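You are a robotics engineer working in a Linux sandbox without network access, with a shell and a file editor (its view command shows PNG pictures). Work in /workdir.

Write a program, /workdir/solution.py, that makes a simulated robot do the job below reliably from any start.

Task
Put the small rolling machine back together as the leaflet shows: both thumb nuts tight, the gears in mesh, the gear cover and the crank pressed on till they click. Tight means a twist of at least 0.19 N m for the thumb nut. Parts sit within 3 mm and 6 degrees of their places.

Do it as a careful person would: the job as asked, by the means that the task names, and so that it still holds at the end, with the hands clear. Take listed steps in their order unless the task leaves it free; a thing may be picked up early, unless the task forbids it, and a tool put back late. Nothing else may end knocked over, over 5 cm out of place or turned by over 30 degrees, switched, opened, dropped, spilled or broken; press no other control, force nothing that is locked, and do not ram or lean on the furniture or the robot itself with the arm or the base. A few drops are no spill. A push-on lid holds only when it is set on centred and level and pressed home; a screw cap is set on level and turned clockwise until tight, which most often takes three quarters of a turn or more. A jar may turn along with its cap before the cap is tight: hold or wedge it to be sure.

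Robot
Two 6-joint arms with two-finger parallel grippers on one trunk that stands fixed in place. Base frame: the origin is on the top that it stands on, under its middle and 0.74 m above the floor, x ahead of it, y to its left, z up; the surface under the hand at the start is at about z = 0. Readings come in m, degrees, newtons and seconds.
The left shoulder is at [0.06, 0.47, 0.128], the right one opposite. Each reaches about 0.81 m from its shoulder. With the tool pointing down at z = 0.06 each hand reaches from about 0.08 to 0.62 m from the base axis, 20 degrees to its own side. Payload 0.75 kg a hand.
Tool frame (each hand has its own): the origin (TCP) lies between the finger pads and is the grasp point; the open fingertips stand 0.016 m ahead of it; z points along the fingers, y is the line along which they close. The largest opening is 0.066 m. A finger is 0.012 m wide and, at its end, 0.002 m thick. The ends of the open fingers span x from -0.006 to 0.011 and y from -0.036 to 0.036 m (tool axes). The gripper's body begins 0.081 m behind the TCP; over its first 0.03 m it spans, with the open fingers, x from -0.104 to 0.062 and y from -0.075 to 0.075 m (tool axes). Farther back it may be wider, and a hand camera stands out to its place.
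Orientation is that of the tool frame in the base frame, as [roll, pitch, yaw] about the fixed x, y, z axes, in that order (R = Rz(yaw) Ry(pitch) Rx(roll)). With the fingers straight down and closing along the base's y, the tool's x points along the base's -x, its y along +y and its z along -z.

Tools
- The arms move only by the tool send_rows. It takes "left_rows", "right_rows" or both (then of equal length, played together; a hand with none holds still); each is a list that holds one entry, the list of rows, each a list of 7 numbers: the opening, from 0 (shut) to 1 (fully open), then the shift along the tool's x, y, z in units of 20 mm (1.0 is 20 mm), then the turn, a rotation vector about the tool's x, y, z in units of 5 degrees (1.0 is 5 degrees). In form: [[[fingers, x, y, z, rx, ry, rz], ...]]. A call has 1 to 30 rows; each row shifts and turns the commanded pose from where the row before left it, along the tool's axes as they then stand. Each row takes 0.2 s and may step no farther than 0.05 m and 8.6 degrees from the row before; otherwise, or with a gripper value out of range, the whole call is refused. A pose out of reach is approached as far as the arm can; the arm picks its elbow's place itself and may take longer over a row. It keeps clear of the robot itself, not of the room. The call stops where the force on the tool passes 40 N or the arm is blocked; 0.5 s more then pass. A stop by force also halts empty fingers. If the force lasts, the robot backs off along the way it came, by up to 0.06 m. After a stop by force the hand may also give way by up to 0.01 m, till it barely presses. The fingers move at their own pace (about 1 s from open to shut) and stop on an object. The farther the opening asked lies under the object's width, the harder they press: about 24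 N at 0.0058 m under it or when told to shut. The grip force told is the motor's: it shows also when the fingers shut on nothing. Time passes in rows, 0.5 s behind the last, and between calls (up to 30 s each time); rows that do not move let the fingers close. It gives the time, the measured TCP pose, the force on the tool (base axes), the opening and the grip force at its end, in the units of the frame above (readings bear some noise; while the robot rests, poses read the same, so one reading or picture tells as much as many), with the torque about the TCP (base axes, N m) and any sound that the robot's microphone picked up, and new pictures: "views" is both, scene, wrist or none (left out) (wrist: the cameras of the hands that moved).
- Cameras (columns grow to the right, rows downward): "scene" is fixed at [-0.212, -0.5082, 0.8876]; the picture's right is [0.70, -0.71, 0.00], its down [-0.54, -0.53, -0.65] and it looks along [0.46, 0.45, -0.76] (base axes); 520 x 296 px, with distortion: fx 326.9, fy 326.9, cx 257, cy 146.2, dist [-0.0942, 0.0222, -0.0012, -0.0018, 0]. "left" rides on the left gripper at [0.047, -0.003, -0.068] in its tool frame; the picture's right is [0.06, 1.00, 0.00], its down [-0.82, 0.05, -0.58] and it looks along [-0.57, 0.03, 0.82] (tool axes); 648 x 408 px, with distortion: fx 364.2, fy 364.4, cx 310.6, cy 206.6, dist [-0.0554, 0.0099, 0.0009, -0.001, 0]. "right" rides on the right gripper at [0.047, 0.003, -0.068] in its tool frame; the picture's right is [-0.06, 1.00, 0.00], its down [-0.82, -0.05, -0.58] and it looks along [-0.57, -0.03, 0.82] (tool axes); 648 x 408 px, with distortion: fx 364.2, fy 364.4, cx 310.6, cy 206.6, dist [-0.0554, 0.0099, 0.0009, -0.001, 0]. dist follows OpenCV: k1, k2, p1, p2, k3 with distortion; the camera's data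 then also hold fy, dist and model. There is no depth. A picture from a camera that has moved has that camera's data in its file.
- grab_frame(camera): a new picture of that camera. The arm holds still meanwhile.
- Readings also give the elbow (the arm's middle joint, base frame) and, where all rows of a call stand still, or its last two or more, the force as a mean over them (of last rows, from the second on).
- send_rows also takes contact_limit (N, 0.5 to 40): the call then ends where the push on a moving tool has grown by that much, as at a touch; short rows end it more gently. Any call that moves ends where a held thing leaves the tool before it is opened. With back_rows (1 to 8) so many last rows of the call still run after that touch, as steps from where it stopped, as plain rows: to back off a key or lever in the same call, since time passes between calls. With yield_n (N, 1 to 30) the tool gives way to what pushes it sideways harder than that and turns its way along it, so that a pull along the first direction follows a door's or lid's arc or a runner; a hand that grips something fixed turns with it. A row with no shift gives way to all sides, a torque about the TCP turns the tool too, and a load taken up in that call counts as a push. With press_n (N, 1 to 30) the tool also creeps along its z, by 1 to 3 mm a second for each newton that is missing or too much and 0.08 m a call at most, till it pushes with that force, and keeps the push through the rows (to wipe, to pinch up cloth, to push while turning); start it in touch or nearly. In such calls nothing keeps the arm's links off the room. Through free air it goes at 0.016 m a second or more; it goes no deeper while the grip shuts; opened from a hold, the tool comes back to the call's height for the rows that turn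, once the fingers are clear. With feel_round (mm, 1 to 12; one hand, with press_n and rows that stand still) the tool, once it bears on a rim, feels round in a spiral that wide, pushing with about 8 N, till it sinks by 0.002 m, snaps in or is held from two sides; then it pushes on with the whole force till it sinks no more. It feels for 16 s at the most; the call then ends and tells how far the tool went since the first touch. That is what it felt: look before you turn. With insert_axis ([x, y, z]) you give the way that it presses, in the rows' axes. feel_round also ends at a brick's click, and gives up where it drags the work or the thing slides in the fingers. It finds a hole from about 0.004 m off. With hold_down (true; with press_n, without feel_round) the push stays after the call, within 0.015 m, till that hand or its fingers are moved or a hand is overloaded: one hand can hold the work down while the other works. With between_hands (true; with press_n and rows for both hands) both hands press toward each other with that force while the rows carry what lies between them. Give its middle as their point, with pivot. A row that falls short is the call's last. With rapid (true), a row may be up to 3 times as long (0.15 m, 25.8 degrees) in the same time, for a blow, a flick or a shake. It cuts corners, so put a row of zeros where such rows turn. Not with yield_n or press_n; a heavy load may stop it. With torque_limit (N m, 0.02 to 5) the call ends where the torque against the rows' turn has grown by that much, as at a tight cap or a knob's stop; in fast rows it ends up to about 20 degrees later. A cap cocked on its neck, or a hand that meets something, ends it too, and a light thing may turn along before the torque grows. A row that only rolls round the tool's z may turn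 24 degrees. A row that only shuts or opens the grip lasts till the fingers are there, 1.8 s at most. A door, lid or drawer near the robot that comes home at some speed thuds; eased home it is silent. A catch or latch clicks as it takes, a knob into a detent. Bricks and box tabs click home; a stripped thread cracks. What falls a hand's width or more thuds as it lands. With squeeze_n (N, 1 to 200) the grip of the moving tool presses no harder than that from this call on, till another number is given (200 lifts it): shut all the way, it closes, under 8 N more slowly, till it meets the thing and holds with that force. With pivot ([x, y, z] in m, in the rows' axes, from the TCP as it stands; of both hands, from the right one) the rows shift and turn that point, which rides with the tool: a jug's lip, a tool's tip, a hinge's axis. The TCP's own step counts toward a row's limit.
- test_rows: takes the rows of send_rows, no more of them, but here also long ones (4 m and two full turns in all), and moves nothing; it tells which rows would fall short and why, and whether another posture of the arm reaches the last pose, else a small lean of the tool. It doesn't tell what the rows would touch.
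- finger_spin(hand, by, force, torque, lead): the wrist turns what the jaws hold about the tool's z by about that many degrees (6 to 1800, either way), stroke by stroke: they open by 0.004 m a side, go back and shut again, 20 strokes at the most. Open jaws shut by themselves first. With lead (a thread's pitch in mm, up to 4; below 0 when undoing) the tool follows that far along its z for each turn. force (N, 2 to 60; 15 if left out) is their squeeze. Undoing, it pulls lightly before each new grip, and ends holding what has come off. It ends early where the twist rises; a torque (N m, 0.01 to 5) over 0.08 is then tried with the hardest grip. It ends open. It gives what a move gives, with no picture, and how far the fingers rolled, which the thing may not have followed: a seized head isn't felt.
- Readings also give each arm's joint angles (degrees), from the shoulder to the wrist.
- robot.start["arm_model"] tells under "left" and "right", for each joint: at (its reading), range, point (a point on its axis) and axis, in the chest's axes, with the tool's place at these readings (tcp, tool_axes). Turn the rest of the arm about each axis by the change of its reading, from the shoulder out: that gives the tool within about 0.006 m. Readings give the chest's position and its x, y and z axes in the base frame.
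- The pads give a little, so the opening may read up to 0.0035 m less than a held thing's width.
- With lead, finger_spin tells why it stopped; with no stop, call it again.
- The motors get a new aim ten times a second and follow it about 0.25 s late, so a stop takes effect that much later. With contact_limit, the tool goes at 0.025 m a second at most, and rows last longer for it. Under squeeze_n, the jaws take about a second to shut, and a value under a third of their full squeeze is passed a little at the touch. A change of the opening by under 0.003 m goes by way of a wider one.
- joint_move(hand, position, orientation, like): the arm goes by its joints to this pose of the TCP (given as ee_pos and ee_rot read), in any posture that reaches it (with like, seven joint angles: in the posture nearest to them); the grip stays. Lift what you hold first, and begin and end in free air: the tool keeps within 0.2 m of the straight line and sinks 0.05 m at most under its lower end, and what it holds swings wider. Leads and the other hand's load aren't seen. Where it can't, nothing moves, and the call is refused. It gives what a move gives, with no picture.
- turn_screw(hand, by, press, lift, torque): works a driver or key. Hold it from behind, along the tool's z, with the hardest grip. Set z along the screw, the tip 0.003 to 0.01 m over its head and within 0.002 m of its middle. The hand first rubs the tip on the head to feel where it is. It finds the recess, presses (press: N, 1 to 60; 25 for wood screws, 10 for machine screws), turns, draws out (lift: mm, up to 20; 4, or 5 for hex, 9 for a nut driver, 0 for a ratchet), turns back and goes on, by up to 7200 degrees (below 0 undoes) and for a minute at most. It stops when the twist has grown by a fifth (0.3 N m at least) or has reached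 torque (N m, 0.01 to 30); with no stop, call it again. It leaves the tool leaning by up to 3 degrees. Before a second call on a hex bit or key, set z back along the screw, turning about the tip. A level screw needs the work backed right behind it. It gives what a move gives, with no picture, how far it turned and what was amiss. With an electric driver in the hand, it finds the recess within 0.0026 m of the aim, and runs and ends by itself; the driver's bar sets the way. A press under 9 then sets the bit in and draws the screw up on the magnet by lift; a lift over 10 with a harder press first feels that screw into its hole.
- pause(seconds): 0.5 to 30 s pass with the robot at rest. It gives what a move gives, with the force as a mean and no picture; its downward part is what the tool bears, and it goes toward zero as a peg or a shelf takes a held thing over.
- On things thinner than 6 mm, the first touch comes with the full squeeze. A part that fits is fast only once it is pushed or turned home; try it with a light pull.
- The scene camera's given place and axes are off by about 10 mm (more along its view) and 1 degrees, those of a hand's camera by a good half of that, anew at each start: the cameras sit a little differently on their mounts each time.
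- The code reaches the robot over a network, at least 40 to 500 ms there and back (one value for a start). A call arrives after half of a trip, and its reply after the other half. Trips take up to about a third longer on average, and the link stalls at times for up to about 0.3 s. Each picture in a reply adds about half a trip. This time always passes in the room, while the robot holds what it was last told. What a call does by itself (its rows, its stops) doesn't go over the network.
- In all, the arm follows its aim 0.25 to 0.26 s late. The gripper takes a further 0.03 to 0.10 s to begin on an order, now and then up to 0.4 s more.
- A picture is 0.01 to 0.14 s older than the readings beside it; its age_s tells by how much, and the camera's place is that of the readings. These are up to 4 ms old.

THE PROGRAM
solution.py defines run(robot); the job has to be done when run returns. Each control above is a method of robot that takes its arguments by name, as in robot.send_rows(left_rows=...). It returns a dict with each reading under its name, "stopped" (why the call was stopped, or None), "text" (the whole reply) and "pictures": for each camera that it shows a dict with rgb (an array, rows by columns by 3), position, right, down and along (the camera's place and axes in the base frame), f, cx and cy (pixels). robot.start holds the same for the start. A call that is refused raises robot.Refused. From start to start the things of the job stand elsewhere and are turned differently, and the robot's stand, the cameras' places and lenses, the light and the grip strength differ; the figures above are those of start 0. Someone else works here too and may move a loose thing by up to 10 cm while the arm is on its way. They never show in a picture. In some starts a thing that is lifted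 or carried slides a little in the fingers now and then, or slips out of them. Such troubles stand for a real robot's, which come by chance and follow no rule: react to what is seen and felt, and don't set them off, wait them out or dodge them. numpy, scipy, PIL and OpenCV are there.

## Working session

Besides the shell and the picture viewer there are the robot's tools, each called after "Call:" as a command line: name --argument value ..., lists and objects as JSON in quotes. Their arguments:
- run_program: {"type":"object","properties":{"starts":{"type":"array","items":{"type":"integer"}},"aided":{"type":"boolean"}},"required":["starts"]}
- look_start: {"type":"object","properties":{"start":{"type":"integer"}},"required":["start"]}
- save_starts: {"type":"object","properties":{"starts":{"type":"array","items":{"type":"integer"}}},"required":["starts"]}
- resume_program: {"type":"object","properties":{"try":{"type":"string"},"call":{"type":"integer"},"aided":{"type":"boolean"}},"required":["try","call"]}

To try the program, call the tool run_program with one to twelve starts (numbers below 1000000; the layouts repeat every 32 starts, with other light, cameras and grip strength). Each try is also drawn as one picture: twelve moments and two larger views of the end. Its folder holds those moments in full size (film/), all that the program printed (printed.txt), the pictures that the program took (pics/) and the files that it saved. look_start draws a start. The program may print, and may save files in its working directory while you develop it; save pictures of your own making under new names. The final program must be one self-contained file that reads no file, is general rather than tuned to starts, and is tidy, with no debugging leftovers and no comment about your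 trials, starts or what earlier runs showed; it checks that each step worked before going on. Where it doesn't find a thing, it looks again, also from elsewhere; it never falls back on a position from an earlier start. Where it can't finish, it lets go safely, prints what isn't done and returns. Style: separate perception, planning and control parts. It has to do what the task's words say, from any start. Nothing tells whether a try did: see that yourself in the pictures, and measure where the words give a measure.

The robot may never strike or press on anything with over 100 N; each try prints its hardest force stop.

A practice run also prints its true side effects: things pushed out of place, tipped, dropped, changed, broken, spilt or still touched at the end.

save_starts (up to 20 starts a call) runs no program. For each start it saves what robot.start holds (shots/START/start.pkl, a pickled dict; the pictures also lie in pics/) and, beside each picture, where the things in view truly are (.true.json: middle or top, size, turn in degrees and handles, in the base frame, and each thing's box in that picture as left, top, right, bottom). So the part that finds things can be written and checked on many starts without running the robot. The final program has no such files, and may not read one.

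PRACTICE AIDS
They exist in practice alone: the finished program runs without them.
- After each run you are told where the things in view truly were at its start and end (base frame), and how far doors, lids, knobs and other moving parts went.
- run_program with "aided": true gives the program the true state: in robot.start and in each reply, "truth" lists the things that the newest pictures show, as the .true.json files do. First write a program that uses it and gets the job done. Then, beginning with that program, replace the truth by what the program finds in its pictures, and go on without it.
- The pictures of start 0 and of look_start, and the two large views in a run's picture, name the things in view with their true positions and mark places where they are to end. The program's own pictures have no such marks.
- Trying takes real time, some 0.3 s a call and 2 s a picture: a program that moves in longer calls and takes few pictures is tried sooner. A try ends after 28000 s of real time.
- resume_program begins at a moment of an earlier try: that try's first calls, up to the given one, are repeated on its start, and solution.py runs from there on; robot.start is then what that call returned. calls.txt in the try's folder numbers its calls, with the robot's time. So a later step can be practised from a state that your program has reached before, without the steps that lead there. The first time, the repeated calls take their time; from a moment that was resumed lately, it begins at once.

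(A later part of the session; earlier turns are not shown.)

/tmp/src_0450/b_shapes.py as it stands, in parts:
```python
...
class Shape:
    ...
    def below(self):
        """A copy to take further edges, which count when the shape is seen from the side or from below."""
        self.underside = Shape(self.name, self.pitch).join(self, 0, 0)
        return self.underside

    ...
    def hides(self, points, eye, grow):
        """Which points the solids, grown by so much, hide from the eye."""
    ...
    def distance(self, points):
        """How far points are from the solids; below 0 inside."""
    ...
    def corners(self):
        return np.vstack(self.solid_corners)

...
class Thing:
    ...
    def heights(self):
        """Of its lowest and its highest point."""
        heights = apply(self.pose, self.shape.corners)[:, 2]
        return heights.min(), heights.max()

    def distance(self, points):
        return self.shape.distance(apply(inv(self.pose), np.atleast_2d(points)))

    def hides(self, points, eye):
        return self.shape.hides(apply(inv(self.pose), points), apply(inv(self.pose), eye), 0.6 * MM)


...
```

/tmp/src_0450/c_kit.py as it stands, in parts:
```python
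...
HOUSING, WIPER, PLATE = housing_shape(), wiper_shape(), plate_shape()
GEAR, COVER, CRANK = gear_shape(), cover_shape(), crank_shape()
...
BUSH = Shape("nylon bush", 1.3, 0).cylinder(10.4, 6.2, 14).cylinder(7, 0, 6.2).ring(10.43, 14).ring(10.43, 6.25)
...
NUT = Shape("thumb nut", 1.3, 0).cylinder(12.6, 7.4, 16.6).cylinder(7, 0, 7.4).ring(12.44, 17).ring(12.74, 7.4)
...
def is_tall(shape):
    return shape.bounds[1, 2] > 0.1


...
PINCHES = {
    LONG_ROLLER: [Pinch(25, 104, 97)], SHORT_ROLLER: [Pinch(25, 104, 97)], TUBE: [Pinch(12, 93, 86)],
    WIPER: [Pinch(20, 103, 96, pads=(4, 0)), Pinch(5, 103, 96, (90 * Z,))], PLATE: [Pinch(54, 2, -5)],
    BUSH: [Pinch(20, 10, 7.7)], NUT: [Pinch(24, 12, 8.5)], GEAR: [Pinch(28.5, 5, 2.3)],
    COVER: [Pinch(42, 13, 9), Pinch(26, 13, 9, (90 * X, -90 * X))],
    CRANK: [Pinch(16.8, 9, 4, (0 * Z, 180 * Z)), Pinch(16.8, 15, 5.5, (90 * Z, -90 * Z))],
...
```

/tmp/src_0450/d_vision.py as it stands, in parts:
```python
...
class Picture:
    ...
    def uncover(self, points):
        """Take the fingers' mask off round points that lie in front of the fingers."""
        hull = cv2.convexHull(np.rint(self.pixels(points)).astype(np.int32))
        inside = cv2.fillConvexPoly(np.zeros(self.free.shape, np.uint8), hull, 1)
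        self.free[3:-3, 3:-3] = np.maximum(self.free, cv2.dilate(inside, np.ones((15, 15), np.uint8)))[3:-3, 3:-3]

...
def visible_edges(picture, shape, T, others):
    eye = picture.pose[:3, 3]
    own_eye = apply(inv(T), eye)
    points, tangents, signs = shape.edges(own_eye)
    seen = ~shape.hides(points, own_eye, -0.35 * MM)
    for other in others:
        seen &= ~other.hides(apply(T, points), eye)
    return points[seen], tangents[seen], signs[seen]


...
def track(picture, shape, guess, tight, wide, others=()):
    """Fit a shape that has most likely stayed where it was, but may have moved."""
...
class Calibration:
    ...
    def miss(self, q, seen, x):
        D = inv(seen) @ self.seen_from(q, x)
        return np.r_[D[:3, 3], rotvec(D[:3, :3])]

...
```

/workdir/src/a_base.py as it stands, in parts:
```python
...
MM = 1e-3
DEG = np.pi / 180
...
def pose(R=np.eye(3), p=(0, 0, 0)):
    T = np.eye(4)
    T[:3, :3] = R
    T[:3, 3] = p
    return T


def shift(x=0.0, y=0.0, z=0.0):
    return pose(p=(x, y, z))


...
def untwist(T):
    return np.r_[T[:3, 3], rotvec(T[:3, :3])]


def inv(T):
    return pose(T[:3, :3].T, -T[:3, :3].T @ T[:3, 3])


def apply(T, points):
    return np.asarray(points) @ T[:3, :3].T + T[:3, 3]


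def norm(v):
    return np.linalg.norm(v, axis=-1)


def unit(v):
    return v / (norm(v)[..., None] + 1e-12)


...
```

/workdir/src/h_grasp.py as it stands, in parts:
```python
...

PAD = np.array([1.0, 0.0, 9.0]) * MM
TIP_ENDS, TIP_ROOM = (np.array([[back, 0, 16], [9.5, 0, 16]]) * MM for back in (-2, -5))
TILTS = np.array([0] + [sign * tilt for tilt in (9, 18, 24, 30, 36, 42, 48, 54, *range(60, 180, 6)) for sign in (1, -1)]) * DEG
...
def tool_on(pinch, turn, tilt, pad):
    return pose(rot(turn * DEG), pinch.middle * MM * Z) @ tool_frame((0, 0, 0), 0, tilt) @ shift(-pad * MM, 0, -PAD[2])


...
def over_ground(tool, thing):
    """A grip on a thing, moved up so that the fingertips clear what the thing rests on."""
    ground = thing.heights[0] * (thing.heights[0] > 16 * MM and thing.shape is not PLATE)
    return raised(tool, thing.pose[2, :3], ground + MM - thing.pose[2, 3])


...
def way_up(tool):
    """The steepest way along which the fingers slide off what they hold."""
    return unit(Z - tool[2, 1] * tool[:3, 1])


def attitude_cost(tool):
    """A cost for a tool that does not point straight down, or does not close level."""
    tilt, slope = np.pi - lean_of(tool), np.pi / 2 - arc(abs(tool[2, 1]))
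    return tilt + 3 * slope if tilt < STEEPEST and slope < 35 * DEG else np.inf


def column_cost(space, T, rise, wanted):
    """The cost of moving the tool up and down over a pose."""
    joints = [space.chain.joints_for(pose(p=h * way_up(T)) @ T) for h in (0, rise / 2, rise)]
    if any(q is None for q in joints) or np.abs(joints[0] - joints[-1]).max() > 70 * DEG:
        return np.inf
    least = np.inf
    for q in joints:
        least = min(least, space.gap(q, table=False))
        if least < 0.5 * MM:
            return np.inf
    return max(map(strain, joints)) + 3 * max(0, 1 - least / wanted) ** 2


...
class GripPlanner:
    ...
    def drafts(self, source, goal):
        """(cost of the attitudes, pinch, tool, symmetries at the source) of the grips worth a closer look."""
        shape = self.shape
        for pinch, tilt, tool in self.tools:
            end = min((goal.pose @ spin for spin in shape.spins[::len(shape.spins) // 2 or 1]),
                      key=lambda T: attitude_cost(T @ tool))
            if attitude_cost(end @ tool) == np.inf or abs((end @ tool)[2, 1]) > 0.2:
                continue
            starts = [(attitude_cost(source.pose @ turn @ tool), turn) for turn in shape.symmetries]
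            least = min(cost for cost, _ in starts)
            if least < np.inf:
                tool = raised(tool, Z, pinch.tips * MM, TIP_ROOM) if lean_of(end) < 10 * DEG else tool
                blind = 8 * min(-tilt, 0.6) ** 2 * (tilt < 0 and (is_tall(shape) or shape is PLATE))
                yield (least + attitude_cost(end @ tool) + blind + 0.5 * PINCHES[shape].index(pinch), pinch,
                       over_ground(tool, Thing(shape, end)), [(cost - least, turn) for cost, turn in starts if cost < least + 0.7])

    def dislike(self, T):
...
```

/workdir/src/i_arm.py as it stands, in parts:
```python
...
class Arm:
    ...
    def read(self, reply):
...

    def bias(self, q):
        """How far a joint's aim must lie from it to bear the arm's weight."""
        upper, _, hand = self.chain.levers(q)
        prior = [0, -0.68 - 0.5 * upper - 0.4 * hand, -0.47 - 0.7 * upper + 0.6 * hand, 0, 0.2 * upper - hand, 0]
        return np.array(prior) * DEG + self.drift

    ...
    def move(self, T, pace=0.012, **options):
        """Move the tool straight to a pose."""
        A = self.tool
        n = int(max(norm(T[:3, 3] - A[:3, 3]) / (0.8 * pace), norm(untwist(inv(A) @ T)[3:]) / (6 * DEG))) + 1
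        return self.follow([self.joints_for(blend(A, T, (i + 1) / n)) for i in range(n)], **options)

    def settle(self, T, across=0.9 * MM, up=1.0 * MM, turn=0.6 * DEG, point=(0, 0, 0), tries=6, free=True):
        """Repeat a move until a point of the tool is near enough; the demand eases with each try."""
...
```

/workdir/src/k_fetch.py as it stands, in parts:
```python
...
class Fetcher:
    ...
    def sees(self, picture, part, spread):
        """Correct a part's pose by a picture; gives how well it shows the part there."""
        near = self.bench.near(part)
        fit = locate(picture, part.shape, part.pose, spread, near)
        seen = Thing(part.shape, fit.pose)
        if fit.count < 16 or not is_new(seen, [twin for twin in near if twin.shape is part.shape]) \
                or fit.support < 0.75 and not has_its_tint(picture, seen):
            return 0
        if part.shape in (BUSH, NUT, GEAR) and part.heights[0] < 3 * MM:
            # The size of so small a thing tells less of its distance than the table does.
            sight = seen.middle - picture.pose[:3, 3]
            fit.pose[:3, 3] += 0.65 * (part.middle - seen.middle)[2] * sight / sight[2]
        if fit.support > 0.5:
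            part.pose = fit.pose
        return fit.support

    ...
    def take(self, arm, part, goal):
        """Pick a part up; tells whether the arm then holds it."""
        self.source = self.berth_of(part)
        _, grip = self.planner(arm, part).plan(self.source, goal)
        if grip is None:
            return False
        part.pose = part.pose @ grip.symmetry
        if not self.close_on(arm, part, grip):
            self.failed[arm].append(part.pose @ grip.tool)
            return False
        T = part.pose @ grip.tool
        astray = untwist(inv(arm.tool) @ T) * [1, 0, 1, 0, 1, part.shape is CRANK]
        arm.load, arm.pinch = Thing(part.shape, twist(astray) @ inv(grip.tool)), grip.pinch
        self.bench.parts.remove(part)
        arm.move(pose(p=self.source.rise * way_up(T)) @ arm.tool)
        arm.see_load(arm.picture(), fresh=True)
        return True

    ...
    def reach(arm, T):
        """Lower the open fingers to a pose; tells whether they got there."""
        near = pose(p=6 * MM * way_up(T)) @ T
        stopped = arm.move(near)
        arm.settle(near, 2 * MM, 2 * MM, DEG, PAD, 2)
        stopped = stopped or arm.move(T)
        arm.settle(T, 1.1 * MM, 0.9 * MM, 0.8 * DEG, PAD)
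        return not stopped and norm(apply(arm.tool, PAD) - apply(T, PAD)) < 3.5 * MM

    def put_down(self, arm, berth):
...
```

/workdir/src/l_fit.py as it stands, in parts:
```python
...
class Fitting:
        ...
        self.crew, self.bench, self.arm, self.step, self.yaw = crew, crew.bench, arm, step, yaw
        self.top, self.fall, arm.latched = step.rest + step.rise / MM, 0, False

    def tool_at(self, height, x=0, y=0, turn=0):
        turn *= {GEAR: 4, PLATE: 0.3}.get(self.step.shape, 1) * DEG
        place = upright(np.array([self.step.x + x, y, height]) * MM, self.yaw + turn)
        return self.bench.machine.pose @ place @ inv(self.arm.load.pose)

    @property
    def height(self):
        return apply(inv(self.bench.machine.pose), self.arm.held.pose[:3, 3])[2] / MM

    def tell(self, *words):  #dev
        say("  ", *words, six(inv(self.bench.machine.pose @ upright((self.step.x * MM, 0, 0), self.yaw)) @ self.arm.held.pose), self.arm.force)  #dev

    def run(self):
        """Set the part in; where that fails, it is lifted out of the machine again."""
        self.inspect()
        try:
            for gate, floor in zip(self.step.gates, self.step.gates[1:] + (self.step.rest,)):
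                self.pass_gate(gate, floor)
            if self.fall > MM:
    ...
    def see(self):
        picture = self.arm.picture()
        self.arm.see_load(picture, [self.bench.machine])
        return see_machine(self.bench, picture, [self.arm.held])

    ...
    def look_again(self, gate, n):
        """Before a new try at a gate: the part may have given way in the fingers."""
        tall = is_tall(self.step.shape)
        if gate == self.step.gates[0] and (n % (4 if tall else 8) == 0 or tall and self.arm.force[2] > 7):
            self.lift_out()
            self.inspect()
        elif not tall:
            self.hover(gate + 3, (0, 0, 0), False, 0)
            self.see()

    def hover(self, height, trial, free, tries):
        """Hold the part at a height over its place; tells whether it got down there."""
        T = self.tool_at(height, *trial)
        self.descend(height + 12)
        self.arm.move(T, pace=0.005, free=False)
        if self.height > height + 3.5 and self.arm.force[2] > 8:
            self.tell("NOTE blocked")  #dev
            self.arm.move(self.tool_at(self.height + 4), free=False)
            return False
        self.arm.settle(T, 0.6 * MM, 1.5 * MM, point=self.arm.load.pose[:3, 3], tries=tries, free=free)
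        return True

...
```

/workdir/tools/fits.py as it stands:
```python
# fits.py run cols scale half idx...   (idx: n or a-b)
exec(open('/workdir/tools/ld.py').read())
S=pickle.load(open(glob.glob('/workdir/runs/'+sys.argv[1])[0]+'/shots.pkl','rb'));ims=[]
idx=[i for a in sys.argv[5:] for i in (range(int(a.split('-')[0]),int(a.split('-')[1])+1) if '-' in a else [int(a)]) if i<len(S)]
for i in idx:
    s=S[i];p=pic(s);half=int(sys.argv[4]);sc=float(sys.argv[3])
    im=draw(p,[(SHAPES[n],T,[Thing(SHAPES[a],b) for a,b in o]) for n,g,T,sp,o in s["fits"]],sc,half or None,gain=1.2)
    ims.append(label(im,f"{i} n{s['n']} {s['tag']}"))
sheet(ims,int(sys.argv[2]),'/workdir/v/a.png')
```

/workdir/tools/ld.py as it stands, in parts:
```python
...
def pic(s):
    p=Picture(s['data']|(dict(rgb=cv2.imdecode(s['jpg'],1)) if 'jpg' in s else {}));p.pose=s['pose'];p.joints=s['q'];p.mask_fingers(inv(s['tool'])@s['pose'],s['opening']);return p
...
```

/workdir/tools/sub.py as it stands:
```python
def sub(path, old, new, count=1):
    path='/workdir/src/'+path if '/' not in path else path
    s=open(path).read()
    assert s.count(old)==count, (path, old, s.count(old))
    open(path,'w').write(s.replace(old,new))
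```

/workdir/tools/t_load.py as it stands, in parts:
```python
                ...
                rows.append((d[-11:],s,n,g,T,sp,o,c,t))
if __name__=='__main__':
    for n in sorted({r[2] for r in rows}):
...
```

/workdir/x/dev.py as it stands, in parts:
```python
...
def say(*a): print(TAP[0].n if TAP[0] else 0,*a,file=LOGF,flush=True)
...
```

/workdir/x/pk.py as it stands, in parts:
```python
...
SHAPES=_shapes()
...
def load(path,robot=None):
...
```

View /workdir/v/a.png

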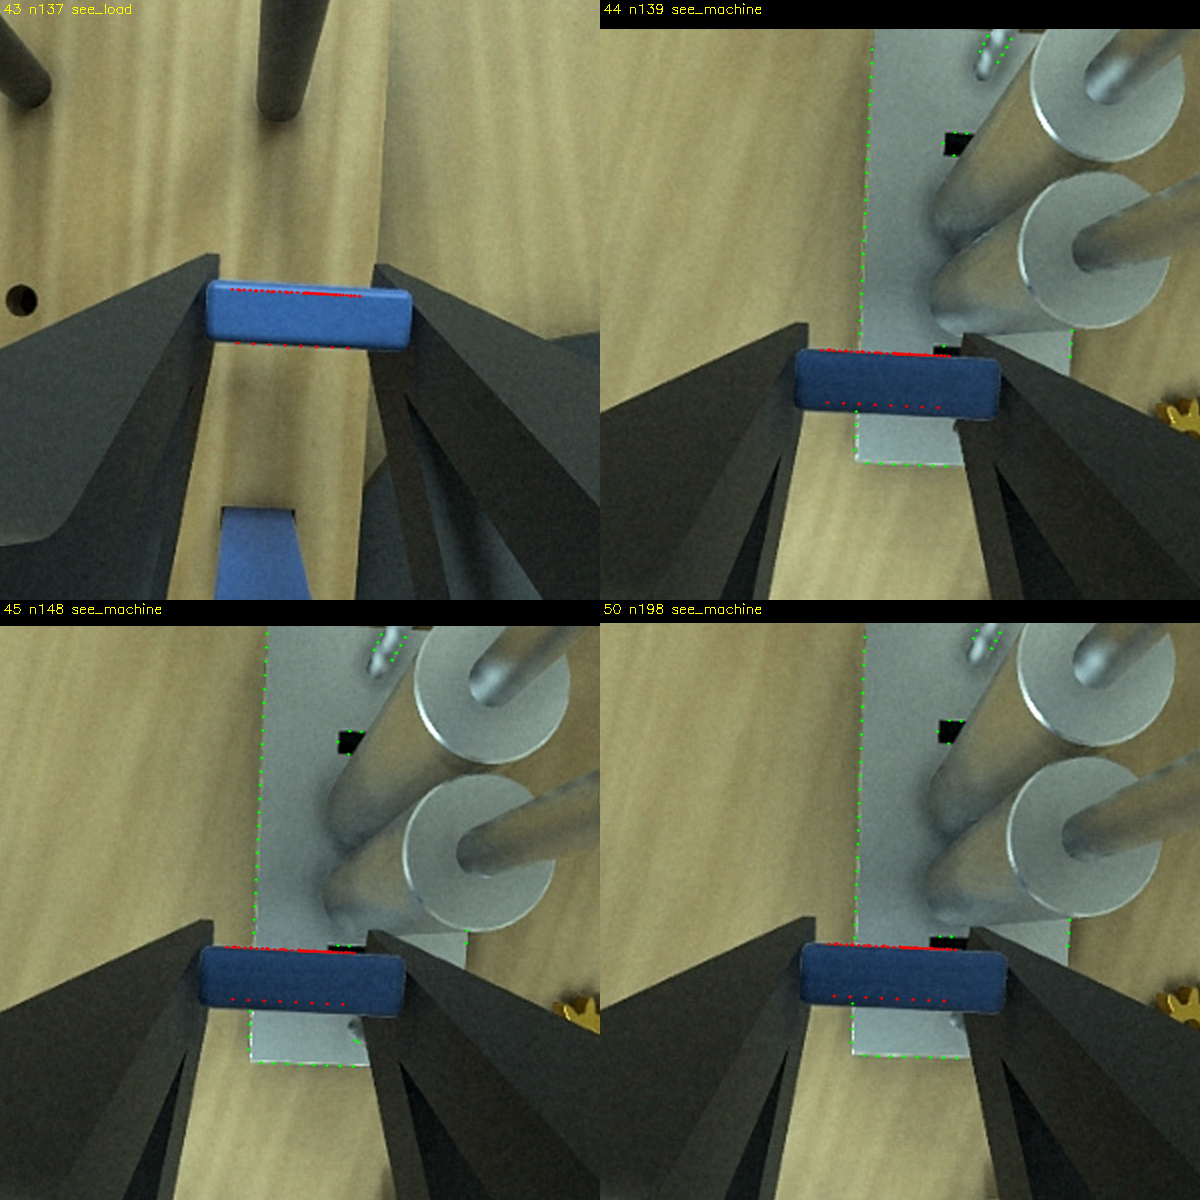

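```bash
cd /workdir && python - <<'E'
import pickle,numpy as np
S=pickle.load(open('/workdir/runs/053_start34/shots.pkl','rb'));last=None
for s in S:
    if s['n']>=630:
        h=sorted((np.round(np.array(t['centre'])*1e3/2)*2).astype(int).tolist()+[round(t['yaw'])] for t in s['truth'] if t['name']=='blue wiper' and 'centre' in t)
        if h!=last and (s['n']<680 or s['n']>740): print(s['n'],h,end=' | ')
        last=h
E
echo; grep "pick\|put \|FOUND\|MISSING\|# \|NOTE" runs/053_start34/log.txt | awk '$1>560' | cut -c1-175 | awk '!/stopped/ || n++<3' | head -36
```

```text
632 [[176, 408, 66, -101], [180, 84, 152, 104]] | 635 [[160, 350, 90, -102], [176, 408, 66, -101]] | 649 [[170, 380, 68, -101], [176, 412, 66, -101]] | 663 [[168, 380, 98, -101], [176, 412, 96, -101]] | 665 [[248, 92, 114, 101], [256, 64, 120, 101]] | 754 [[190, 84, 74, 93], [220, 92, 28, 5]] | 812 [[190, 84, 74, 93], [216, 92, 54, 139]] | 814 [[190, 84, 74, 93], [330, 436, 30, 93]] | 824 [[190, 84, 74, 93], [332, 444, 4, -91]] | 893 [[190, 84, 74, 93], [330, 448, 26, -13]] | 895 [[190, 84, 74, 93], [316, 324, 84, 30]] | 907 [[190, 84, 74, 93], [360, 350, 4, -149]] | 943 [[190, 84, 74, 93], [364, 338, 20, 120]] | 945 [[190, 84, 74, 93], [332, 444, 82, 179]] | 957 [[190, 84, 74, 93], [272, 444, 4, -1]] | 1147 [[190, 84, 74, 93], [270, 432, 20, 42]] | 1150 [[190, 84, 74, 93], [260, 494, 4, 121]] | 
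579 NOTE Trouble('a pose is out of reach') @ joints_for:1968 < move:1975 < lift_out:2551 < run:2547 < set_in:2833
633 NOTE Trouble('a pose is out of reach') @ joints_for:1968 < move:1975 < inspect:2575 < look_again:2587 < pass_gate:2619 < run:2541 < set_in:2833
645 put left blue wiper tilt 27 lean 0 [164.35 341.99  66.79]
661 pick left blue wiper tilt 13 lean 4 [ 0.09  0.3  -0.74  0.44 -0.15  0.14] open 0.0192 33.0 [-0.4  0.1 -0.7]
764 MISSING blue wiper
794 FOUND blue wiper [216.98  90.97  29.54] lean 91
810 pick left blue wiper tilt 34 lean 89 [-0.13  1.17  0.6  -0.15  0.05  0.01] open 0.0192 32.9 [1.  0.2 1.9]
820 put left blue wiper tilt 37 lean 90 [330.52 440.86   2.55]
836 pick left blue wiper tilt 42 lean 90 [ 2.58 -0.55 -3.41  0.08 -0.1  -0.  ] open 0.0319 0.0 [-2.5  0.2 31.1]
854 pick left blue wiper tilt 30 lean 90 [ 1.44  0.02 -4.18  0.01 -0.2   0.04] open 0.0316 0.0 [ 0.4 -1.2 36.5]
872 pick left blue wiper tilt 42 lean 90 [ 2.4  -0.42 -3.15 -0.14 -0.08  0.03] open 0.0316 0.0 [ 2.3 -1.8 26.2]
891 pick left blue wiper tilt 30 lean 90 [-0.39  5.76 -3.   -0.39 -0.25 -0.48] open 0.0189 32.1 [ 4.   3.  15.3]
903 put left blue wiper tilt -63 lean 0 [309.92 319.4   60.  ]
911 MISSING blue wiper
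923 FOUND blue wiper [358.82 347.38   4.57] lean 89
941 pick left blue wiper tilt -53 lean 89 [-1.51  5.39 -1.94 -0.9   0.52  0.71] open 0.0186 32.5 [ 1.9  1.5 14.1]
953 put left blue wiper tilt 38 lean 0 [329.6  439.81  60.  ]
977 MISSING blue wiper
987 FOUND blue wiper [269.3  439.09   4.48] lean 91
1000    # send_rows stopped in row 2 (left hand): the force on the tool passed its limit at 44 N (the readings are from after the stop); the commanded pose is now the measured
1002    # send_rows stopped in row 2 (left hand): the force on the tool passed its limit at 40 N (the readings are from after the stop); the commanded pose is now the measured
1003    # send_rows stopped in row 2 (left hand): the force on the tool passed its limit at 40 N (the readings are from after the stop); the commanded pose is now the measured
1003 pick left blue wiper tilt 41 lean 89 [ 3.53 -0.43 -7.02  0.25 -0.76  0.35] open 0.0316 0.0 [ 3.3 -0.3  5.4]
1021 pick left blue wiper tilt 29 lean 89 [ 1.75  1.22 -5.87  0.05 -0.47  0.1 ] open 0.0316 0.1 [1.  0.5 5.8]
1023 NOTE setback Trouble('the blue wiper could not be picked up') @ fetch:2336 < set_in:2830 < seat:2814
1040 pick left blue wiper tilt 41 lean 89 [ 3.34 -0.47 -3.29  0.04  0.26  0.29] open 0.0313 0.0 [-1.9  0.4 39.9]
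1057 pick left blue wiper tilt 29 lean 89 [ 2.4   0.14 -6.35  0.03 -0.34  0.22] open 0.0316 0.0 [1.9 1.3 4.9]
1075 pick left blue wiper tilt 41 lean 90 [ 4.09  0.54 -5.76  0.21  0.    0.28] open 0.0316 0.1 [2.3 0.2 6.7]
1092 pick left blue wiper tilt 30 lean 90 [ 1.64  1.14 -6.33  0.14 -0.4  -0.1 ] open 0.0313 0.1 [0.7 0.7 7. ]
1109 pick left blue wiper tilt 12 lean 90 [ 0.99 -0.18 -3.39 -0.08  0.15  0.32] open 0.0313 0.0 [-0.8  1.   6.6]
1127 pick left blue wiper tilt 42 lean 90 [ 3.66  0.84 -6.6   0.27 -0.29  0.17] open 0.031 0.0 [ 5.8  3.1 37.1]
1145 pick left blue wiper tilt -6 lean 90 [ 1.01  4.96 -2.7  -0.32  0.24  0.48] open 0.0189 33.6 [-10.7   0.3  33.3]
1161 FOUND blue wiper [259.23 490.29   4.88] lean 91
1167 NOTE setback Trouble('no arm can bring the blue wiper to its place') @ fetch:2328 < set_in:2830 < seat:2814
1173 NOTE setback Trouble('no arm can bring the blue wiper to its place') @ fetch:2328 < set_in:2830 < seat:2814
```

```bash
cd /workdir && cat > /tmp/t4.py <<'E'
exec(open('tools/ld.py').read())
S=pickle.load(open('runs/053_start34/shots.pkl','rb'));idx=[]
for s in S:
    if 820<s['n']<892 or 985<s['n']<1020:
        for n,g,T,sp,o in s['fits']:
            if n=='blue wiper' and s['tag']=='sees':
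                t=[t for t in s['truth'] if t['name']==n and t['centre'][2]<.02]
                print(s['i'],s['n'],'mid',Thing(WIPER,T).middle/MM,'up',T[2,:3],'true',[(np.array(x['centre'])*1e3,x['yaw']) for x in t],'q',s['q']/DEG);idx.append(s['i'])
print(idx)
job,_,_=load(sorted(glob.glob('runs/053_start34/state_*.gz'),key=lambda f:int(f.split('_')[-1][:-3]))[-1]);c=job.crew.left.chain;print(c.offsets/DEG,c.sag/DEG)
E
python /tmp/t4.py; grep "calibrated\|align" runs/053_start34/log.txt
```

```text
128 824 mid [332.93 439.83   4.17] up [-1.   -0.    0.01] true [(array([333., 443.,   3.]), -91.0)] q [  6.62 -23.8  129.39  -4.13  72.12  -6.32]
129 827 mid [329.4  440.79   2.1 ] up [-1. -0.  0.] true [(array([333., 443.,   3.]), -91.0)] q [ 5.66 31.82 91.   -1.74 97.39  2.12]
130 842 mid [329.9  441.28   4.01] up [-1.   -0.01  0.01] true [(array([333., 443.,   3.]), -91.0)] q [ 34.11  -3.25 114.6  -23.11  88.23   8.6 ]
131 845 mid [330.62 441.24   1.66] up [-1.   -0.01  0.01] true [(array([333., 443.,   3.]), -91.0)] q [  6.22  23.2  100.44  -1.99  84.93   1.87]
132 860 mid [329.66 441.26   4.12] up [-1.   -0.01  0.  ] true [(array([333., 443.,   3.]), -91.0)] q [15.25  8.27 98.68 -4.91 95.36 57.9 ]
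133 863 mid [329.38 440.81   2.4 ] up [-1.   -0.01 -0.  ] true [(array([333., 443.,   3.]), -91.0)] q [ 5.18 32.18 90.97 -1.19 97.5   1.5 ]
134 878 mid [328.01 440.31   2.26] up [-1.   -0.01 -0.01] true [(array([333., 443.,   3.]), -91.0)] q [  3.24  26.57  79.12   2.44 113.98  28.43]
135 881 mid [330.64 440.91   2.11] up [-1.   -0.01 -0.01] true [(array([333., 443.,   3.]), -91.0)] q [  5.45  23.81 100.81  -2.04  85.04   1.53]
166 990 mid [268.38 439.59   4.15] up [-1.   -0.09 -0.02] true [(array([271., 443.,   3.]), -1.0)] q [ -3.38  -8.73 116.42   2.61  92.7  -11.75]
167 993 mid [267.39 441.27   0.61] up [-1.    0.09  0.01] true [(array([271., 443.,   3.]), -1.0)] q [  8.84  22.59 108.    -3.79  89.28   7.39]
168 1009 mid [270.74 439.36   2.38] up [-1.    0.09  0.02] true [(array([271., 443.,   3.]), -1.0)] q [  6.88 -36.97 137.91  -5.66  76.63 -29.76]
169 1012 mid [268.19 441.01   0.17] up [-1.    0.09  0.02] true [(array([271., 443.,   3.]), -1.0)] q [  9.75  14.32 114.7   -5.22  79.4    8.12]
[128, 129, 130, 131, 132, 133, 134, 135, 166, 167, 168, 169]
[-1.73 -0.64 -0.17  4.32  1.07  1.1 ] [ 0.29  0.   -0.48]
29 calibrated left 5 [-0.47 -0.64 -0.17  4.32  1.07  1.1   0.29  0.   -0.48] [ 4.  8. 56.  9.  2.]
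46 calibrated right 6 [ 0.17  0.16 -0.27 -1.71  0.44 -1.17  0.15  0.02 -0.04] [9. 1. 7. 2. 4. 8.]
46 align [1.26 0.41] yaw left 0.20768768807108695
```

```bash
cd /workdir && python tools/fits.py 053_start34 2 1 0 128 129 131 135 167 169; ls runs/053_start34/film | head -20
```

```text
00_0s.png
01_47s.png
02_109s.png
03_225s.png
04_343s.png
05_535s.png
06_735s.png
07_905s.png
08_1118s.png
09_1531s.png
10_1892s.png
11_2292s.png
```

View /workdir/v/a.png

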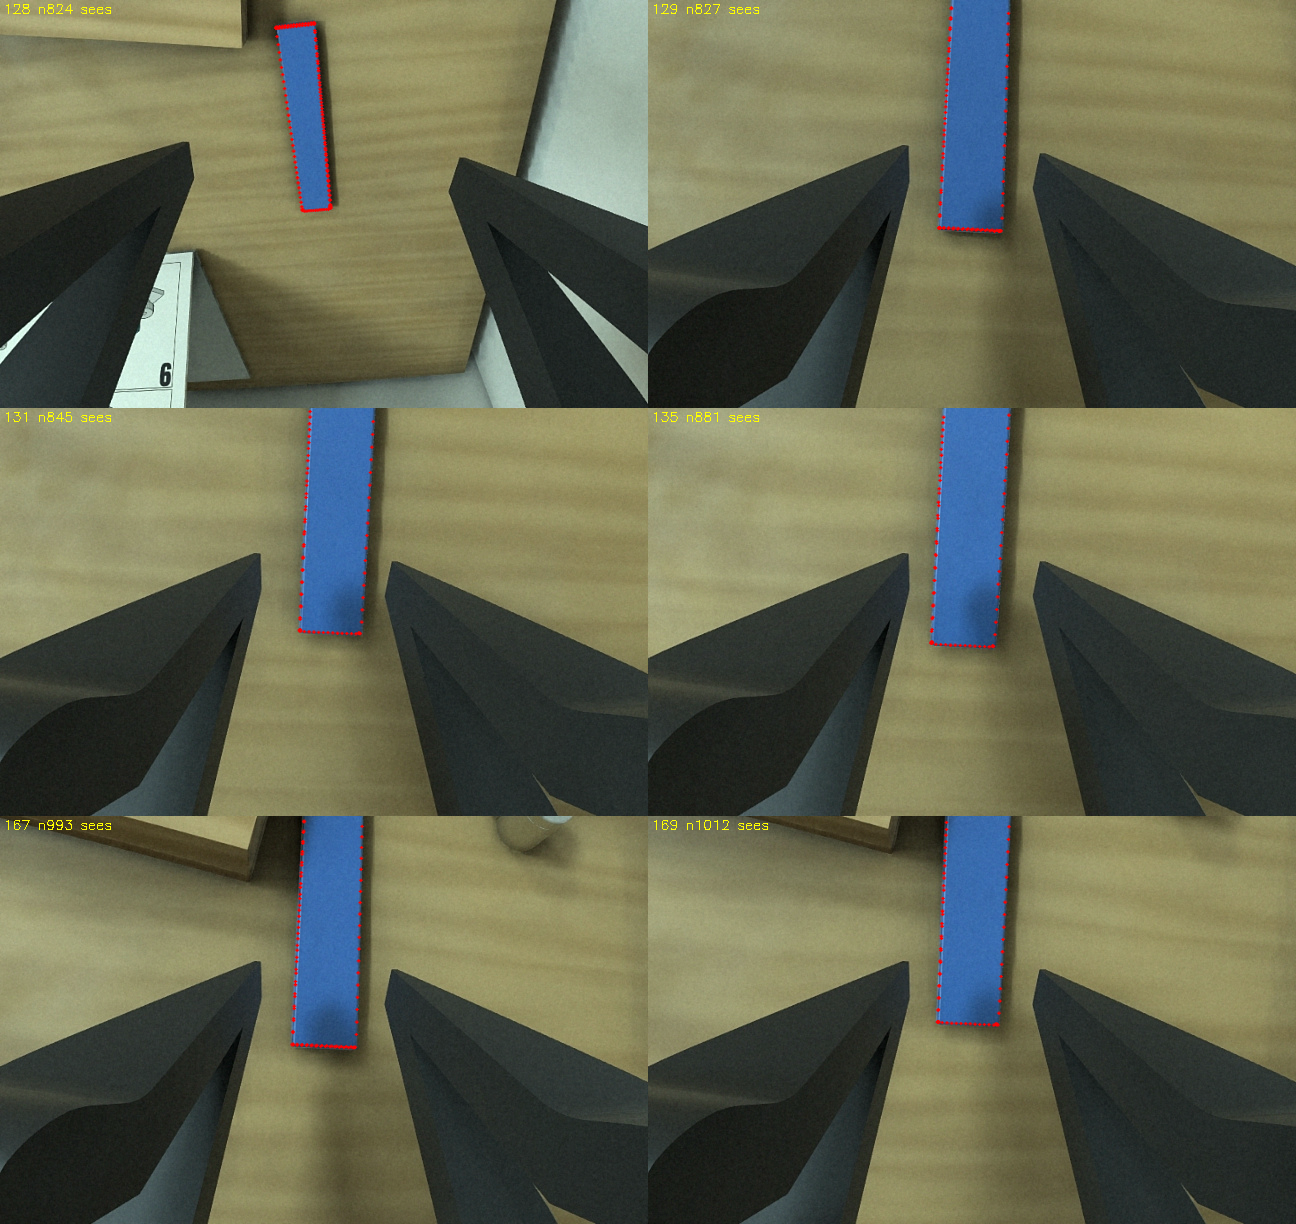

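```bash
cd /workdir && cat > /tmp/t5.py <<'E'
import re,glob,numpy as np
R=[]
for d in sorted(glob.glob('runs/04[6-9]*')+glob.glob('runs/05*')):
    try: L=open(d+'/log.txt').read().splitlines()
    except: continue
    for l in L:
        w=l.split()
        if len(w)>3 and w[1]=='pick' and '053_start34' not in d:
            n=[float(x) for x in re.findall(r'-?\d+\.\d*(?:e-?\d+)?',l)]
            R.append((n[-1],n[2],n[1],w[4] if w[4]!='tilt' else w[3],w[w.index('lean')+1],d[5:]+':'+w[0]))
a=np.array([r[:3] for r in R]);print(len(a),np.percentile(a[:,0],[1,50,90,95,99]))
print([r for r in R if r[0]>7])
E
python /tmp/t5.py; sed -n '/^class Shape/,/^class Thing/p' src/b_shapes.py | grep -n "def hides" -B1 -A32
```

```text
85-
86:    def hides(self, points, eye, grow):
87-        """Which points the solids, grown by so much, hide from the eye."""
88-        ray = eye - points
89-        ray[np.abs(ray) < 1e-9] = 1e-9
90-        hidden = np.zeros(len(points), bool)
91-        for low, high in self.boxes:
92-            t0, t1 = (low - grow - points) / ray, (high + grow - points) / ray
93-            enter, leave = np.minimum(t0, t1).max(1), np.maximum(t0, t1).min(1)
94-            hidden |= np.maximum(enter, 0) < np.minimum(leave, 1)
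95-        for x, r, z0, z1 in self.cylinders:
96-            p, d = points[:, :2] - [x, 0], ray[:, :2]
97-            dd = (d * d).sum(1)
98-            middle = -(p * d).sum(1) / dd
99-            half = np.sqrt(np.maximum(middle ** 2 - ((p * p).sum(1) - (r + grow) ** 2) / dd, 0))
100-            t0, t1 = (z0 - grow - points[:, 2]) / ray[:, 2], (z1 + grow - points[:, 2]) / ray[:, 2]
101-            enter = np.maximum(middle - half, np.minimum(t0, t1))
102-            leave = np.minimum(middle + half, np.maximum(t0, t1))
103-            hidden |= np.maximum(enter, 0) < np.minimum(leave, 1)
104-        return hidden
105-
106-    def distance(self, points):
107-        """How far points are from the solids; below 0 inside."""
108-        gaps = []
109-        if self.boxes:
110-            low, high = np.array(self.boxes).transpose(1, 0, 2)[:, :, None]
111-            gaps.append(np.maximum(low - points, points - high))
112-        for x, r, z0, z1 in self.cylinders:
113-            side = np.hypot(points[:, 0] - x, points[:, 1]) - r
114-            gaps.append(np.c_[side, np.minimum(side, 0), np.maximum(z0 - points[:, 2], points[:, 2] - z1)][None])
115-        gaps = np.concatenate(gaps)
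116-        outside = np.maximum(gaps, 0)
117-        return (np.sqrt(np.einsum("snk,snk->sn", outside, outside)) + np.minimum(gaps.max(2), 0)).min(0)
118-Traceback (most recent call last):
  File "/tmp/t5.py", line 10, in <module>
    R.append((n[-1],n[2],n[1],w[4] if w[4]!='tilt' else w[3],w[w.index('lean')+1],d[5:]+':'+w[0]))
                                                               ~~~~~~~^^^^^^^^
ValueError: 'lean' is not in list
```

```bash
cd /workdir && sed -i "s/w\[1\]=='pick' and/w[1]=='pick' and 'lean' in w and/" /tmp/t5.py && python /tmp/t5.py
```

```text
406 [-0.995  2.65   5.35   5.9    9.625]
[(7.2, 1.0, 0.04, 'cover', '0', '050_start29:743'), (9.7, -1.54, 4.3, 'wiper', '90', '052_start1:199'), (21.9, -6.0, -0.09, 'plate', '12', '052_start10:362'), (19.1, -5.31, -0.55, 'plate', '12', '052_start10:380'), (25.4, -1.53, 6.56, 'wiper', '90', '052_start22:224'), (15.0, -0.02, 3.24, 'wiper', '91', '052_start22:245'), (8.2, -1.24, 0.02, 'tube', '90', '052_start3:413')]
```

```bash
cd /workdir && cat > /tmp/e.py <<'E'
exec(open('tools/sub.py').read())
sub('d_vision.py','''    seen = ~shape.hides(points, own_eye, -0.35 * MM)
''','''    seen = ~shape.hides(points, own_eye, -0.35 * MM)
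    if shape is WIPER:
        # The edges of a face that is seen edge-on would be drawn to those in front of them.
        seen &= ~shape.hides(points + 0.02 * unit(own_eye - points), own_eye, 0.35 * MM)
''')
sub('h_grasp.py','''                blind = 8 * min(-tilt, 0.6) ** 2 * (tilt < 0 and (is_tall(shape) or shape is PLATE))
                yield (least + attitude_cost(end @ tool) + blind + 0.5 * PINCHES[shape].index(pinch), pinch,
                       over_ground(tool, Thing(shape, end)), [(cost - least, turn) for cost, turn in starts if cost < least + 0.7])
''','''                cost = least + attitude_cost(end @ tool) + blindness(shape, tilt) + 0.5 * PINCHES[shape].index(pinch)
                turns = [(start - least, turn) for start, turn in starts if start < least + 0.7]
                yield cost, pinch, over_ground(tool, Thing(shape, end)), turns
''')
sub('h_grasp.py','''def column_cost(space''','''def blindness(shape, tilt):
    """A cost for a grip in which a large part hides its place from the camera, or a wiper shows only its end."""
    return 8 * min(-tilt, 0.6) ** 2 * (tilt < 0 and (is_tall(shape) or shape is PLATE)) \\
        + 2 * (shape is WIPER and abs(tilt - 30 * DEG) < 3 * DEG)


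def column_cost(space''')
sub('k_fetch.py','''        if part.shape in (BUSH, NUT, GEAR) and part.heights[0] < 3 * MM:
            # The size of so small a thing tells''','''        if part.shape in (BUSH, NUT, GEAR, WIPER) and part.heights[0] < 3 * MM and part.heights[1] < 0.04:
            # The width of so small a thing tells''')
sub('k_fetch.py','''        T = part.pose @ grip.tool
        if self.reach(arm, T):''','''        T = part.pose @ over_ground(grip.tool, part)
        if self.reach(arm, T):''')
sub('k_fetch.py','''        """Lower the open fingers to a pose; tells whether they got there."""
        near = pose(p=6 * MM * way_up(T)) @ T
        stopped = arm.move(near)
        arm.settle(near, 2 * MM, 2 * MM, DEG, PAD, 2)
        stopped = stopped or arm.move(T)
        arm.settle(T, 1.1 * MM, 0.9 * MM, 0.8 * DEG, PAD)
        return not stopped and norm(apply(arm.tool, PAD) - apply(T, PAD)) < 3.5 * MM
''','''        """Lower the open fingers to a pose, or to the ground just before it; tells whether they got there."""
        near = pose(p=6 * MM * way_up(T)) @ T
        stopped = arm.move(near)
        arm.settle(near, 2 * MM, 2 * MM, DEG, PAD, 2)
        drift = arm.drift
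        stopped = stopped or arm.move(T)
        arm.settle(T, 1.1 * MM, 0.9 * MM, 0.8 * DEG, PAD)
        short = (apply(arm.tool, PAD) - apply(T, PAD))[2]
        if arm.bears and short < 3.5 * MM:
            say("NOTE ground", short / MM, arm.force)  #dev
            T, arm.drift = shift(z=short + 1.8 * MM) @ T, drift
            arm.move(T, free=False)
            arm.settle(T, 1.1 * MM, 0.9 * MM, 0.8 * DEG, PAD, 2)
        return not stopped and norm(apply(arm.tool, PAD) - apply(T, PAD)) < 3.5 * MM
''')
sub('i_arm.py','''            if norm(miss[:2]) < across * ease and abs(miss[2]) < up * ease \\
                    and norm(untwist(inv(T) @ self.tool)[3:]) < turn * ease:
                break
''','''            near = norm(miss[:2]) < across * ease and abs(miss[2]) < up * ease
            if near and norm(untwist(inv(T) @ self.tool)[3:]) < turn * ease or self.bears and miss[2] < 0:
                break
''')
sub('i_arm.py','''    def bias(self, q):''','''    @property
    def bears(self):
        """Whether the hand or its load presses on something below."""
        return self.force[2] > 9

    def bias(self, q):''')
sub('l_fit.py','''        if self.height > height + 3.5 and self.arm.force[2] > 8:''','''        if self.height > height + 3.5 and self.arm.bears:''')
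sub('l_fit.py','''tall and self.arm.force[2] > 7):''','''tall and n % 2 == 0 and self.arm.bears):''')
E
python /tmp/e.py; cat > /tmp/t6.py <<'E'
# replay see_load for wipers with the present code; foot shift against the grip prior and error against truth
import sys;sys.argv=['', 'wiper','050','052','053']
exec(open('/workdir/tools/t_load.py').read().replace("if __name__=='__main__':","if 0:"))
seen=set()
for d,s,n,g,T,sp,o,c,t in rows:
    if s['tag']!='see_load' or len(s['fits'])!=1: continue
    p=pic(s);p.uncover(apply(g,WIPER.corners[WIPER.corners[:,2]>0]))
    f=track(p,WIPER,g,*sp,[Thing(SHAPES[a],b) for a,b in o]);tilt=int(np.arcsin((inv(g)@s['tool'])[2,0])/DEG)
    e=lambda T:((Thing(WIPER,T).middle-c)@g[:3,:3]/MM).round(1)
    eye=apply(inv(f.pose),p.pose[:3,3])/MM
    if abs(eye[0])<14: print(d,s['i'],'tilt',tilt,'eye',eye[:2].round(0),'prior',e(g),'old',e(T),'new',e(f.pose),'%.2f'%f.support,f.count)
E
python /tmp/t6.py
```

```text
050_start26 46 tilt 41 eye [12.  1.] prior [ 0.1 -0.9  0. ] old [-0.8 -1.2 -0.1] new [-0.8 -1.3  1.5] 0.75 100
052_start22 52 tilt 29 eye [ 2. -4.] prior [-3.6  2.  -0.2] old [-2.4  2.   0.6] new [-2.8  2.1  1.1] 0.74 50
/052_start7 41 tilt 24 eye [-4.  1.] prior [-2.9 -0.6 -0.1] old [-2.4 -0.7  0.5] new [-2.7 -0.4 -0.9] 0.68 70
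/052_start7 81 tilt 59 eye [-1. 50.] prior [1.8 1.5 6.1] old [1.8 4.3 6.4] new [ 2.1 -0.4  3.7] 0.56 108
/052_start7 82 tilt 59 eye [ 0. 38.] prior [0.9 9.1 1.8] old [0.8 5.8 4.9] new [0.7 6.2 5.6] 0.77 106
053_start33 43 tilt 18 eye [-14.  -2.] prior [2.  0.2 0.9] old [ 1.5  0.3 -1.6] new [1.3 0.5 0.1] 0.79 94
053_start34 43 tilt 29 eye [-2. -7.] prior [-2.9  1.5  1.3] old [-4.6  1.4  0.8] new [-4.2  1.3  1.7] 0.82 51
053_start34 92 tilt 27 eye [-3. -7.] prior [-7.1  1.   0.5] old [-7.1  0.7  1.6] new [-7.   0.7  1.5] 0.79 51
053_start54 42 tilt 24 eye [-14.  -0.] prior [-2.3  1.2  0.8] old [-2.3  1.5 -0.4] new [-2.3  1.5 -0.5] 0.83 99
```

```bash
cd /workdir && cat > /tmp/e.py <<'E'
exec(open('tools/sub.py').read())
sub('h_grasp.py','blindness(shape, tilt) + 0.5','blindness(shape, tool, tilt) + 0.5')
sub('h_grasp.py','''def blindness(shape, tilt):''','''def blindness(shape, tool, tilt):''')
sub('h_grasp.py','''    return 8 * min(-tilt, 0.6) ** 2 * (tilt < 0 and (is_tall(shape) or shape is PLATE)) \\
        + 2 * (shape is WIPER and abs(tilt - 30 * DEG) < 3 * DEG)
''','''    end_on = shape is WIPER and shape.distance(apply(tool, [EYE]) * [1, 1, 0] + 0.05 * Z)[0] < 6 * MM
    return 8 * min(-tilt, 0.6) ** 2 * (tilt < 0 and (is_tall(shape) or shape is PLATE)) + 2 * end_on
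''')
sub('h_grasp.py','''PAD = np.array([1.0, 0.0, 9.0]) * MM
''','''PAD, EYE = np.array([[1, 0, 9], [47, 0, -68]]) * MM
''')
E
python /tmp/e.py; cat > /tmp/t7.py <<'E'
exec(open('/workdir/tools/ld.py').read())
for p in PINCHES[WIPER]:
    for pad in p.pads: print(p.width,pad,[(int(round(t/DEG)),round(blindness(WIPER,tool_on(p,p.turns[0],t,pad),t),1)) for t in TILTS if 0<t<1])
E
python /tmp/t7.py; grep -n "" runs/053_start33/log.txt | sed -n '/STATE step 14/,$p' | cut -d: -f2- | cut -c1-200 | grep -v "sweep" | head -30
```

```text
20 4 [(9, np.float64(0.0)), (18, np.float64(0.0)), (24, np.float64(2.0)), (30, np.float64(2.0)), (36, np.float64(0.0)), (42, np.float64(0.0)), (48, np.float64(0.0)), (54, np.float64(0.0))]
20 0 [(9, np.float64(0.0)), (18, np.float64(0.0)), (24, np.float64(0.0)), (30, np.float64(2.0)), (36, np.float64(2.0)), (42, np.float64(0.0)), (48, np.float64(0.0)), (54, np.float64(0.0))]
5 1 [(9, np.float64(0.0)), (18, np.float64(0.0)), (24, np.float64(2.0)), (30, np.float64(2.0)), (36, np.float64(2.0)), (42, np.float64(0.0)), (48, np.float64(0.0)), (54, np.float64(0.0))]
790 STATE step 14 crank clock 1326 wall 1218 cpu 60
790 plans crank ['1.3', 'inf']
794    loc 138 sees crank 0.8 123 [ 0.2 -0.7  0.6 -0.3  0.1 -0.1]
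797    loc 139 sees crank 0.63 160 [ 0.4 -0.3 -0.3  0.1  0.1  0.3]
801 pick left crank tilt 0 lean 0 [-0.46 -0.51 -0.3   0.1  -0.17  0.02] open 0.0164 32.8 [ 1.  -0.7  3.3]
803    trk 140 see_load crank 0.7 112 [ 1.2 -0.2  0.1 -0.6  0.2  0.6]
803 inspection [0. 0. 0.] cost 0.72
804    # send_rows stopped in row 12 (left hand): the held thing left the tool; the commanded pose is now the measured one
804 DROPPED crank [397.05 139.67 127.08]
810 retook aim [-0.2  -0.57 -0.32 -0.17  0.24  0.81] [-0.23 -0.66 -0.16 -0.11 -0.05  0.1 ]
817 EXAMINED crank 3 0.76 [459.7  146.36  -7.81  38.61  70.9  109.15] [453.99 143.4   10.3   47.56  96.34  95.27]
817 FOUND crank [448.09 179.97   8.7 ] lean 90
817 plans crank ['inf', 'inf', 'inf']
820    loc 147 sees crank 0.79 211 [ 0.7  0.7  0.6 -0.6 -0.1 -0. ]
820 plans crank ['inf', 'inf', 'inf']
823    loc 148 sees crank 0.87 233 [ 0.5  3.2 -0.1 -0.3 -0.1  0. ]
823 plans crank ['inf', 'inf', 'inf']
823 NOTE setback Trouble('no arm can bring the crank to its place') @ fetch:2328 < set_in:2830 < seat:2814
823 plans crank ['inf', 'inf', 'inf']
826    loc 149 sees crank 0.86 233 [-0.2  0.1 -0.1 -0.3 -0.   0.1]
826 plans crank ['inf', 'inf', 'inf']
829    loc 150 sees crank 0.85 233 [ 0.2  0.4 -0.1 -0.2  0.   0. ]
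829 plans crank ['inf', 'inf', 'inf']
829 NOTE setback Trouble('no arm can bring the crank to its place') @ fetch:2328 < set_in:2830 < seat:2814
829 plans crank ['inf', 'inf', 'inf']
832    loc 151 sees crank 0.86 233 [ 0.1 -0.2  0.3 -0.2 -0.   0.1]
832 plans crank ['inf', 'inf', 'inf']
835    loc 152 sees crank 0.87 233 [ 0.1 -0.1 -0.   0.1  0.   0.1]
835 plans crank ['inf', 'inf', 'inf']
835 NOTE setback Trouble('no arm can bring the crank to its place') @ fetch:2328 < set_in:2830 < seat:2814
```

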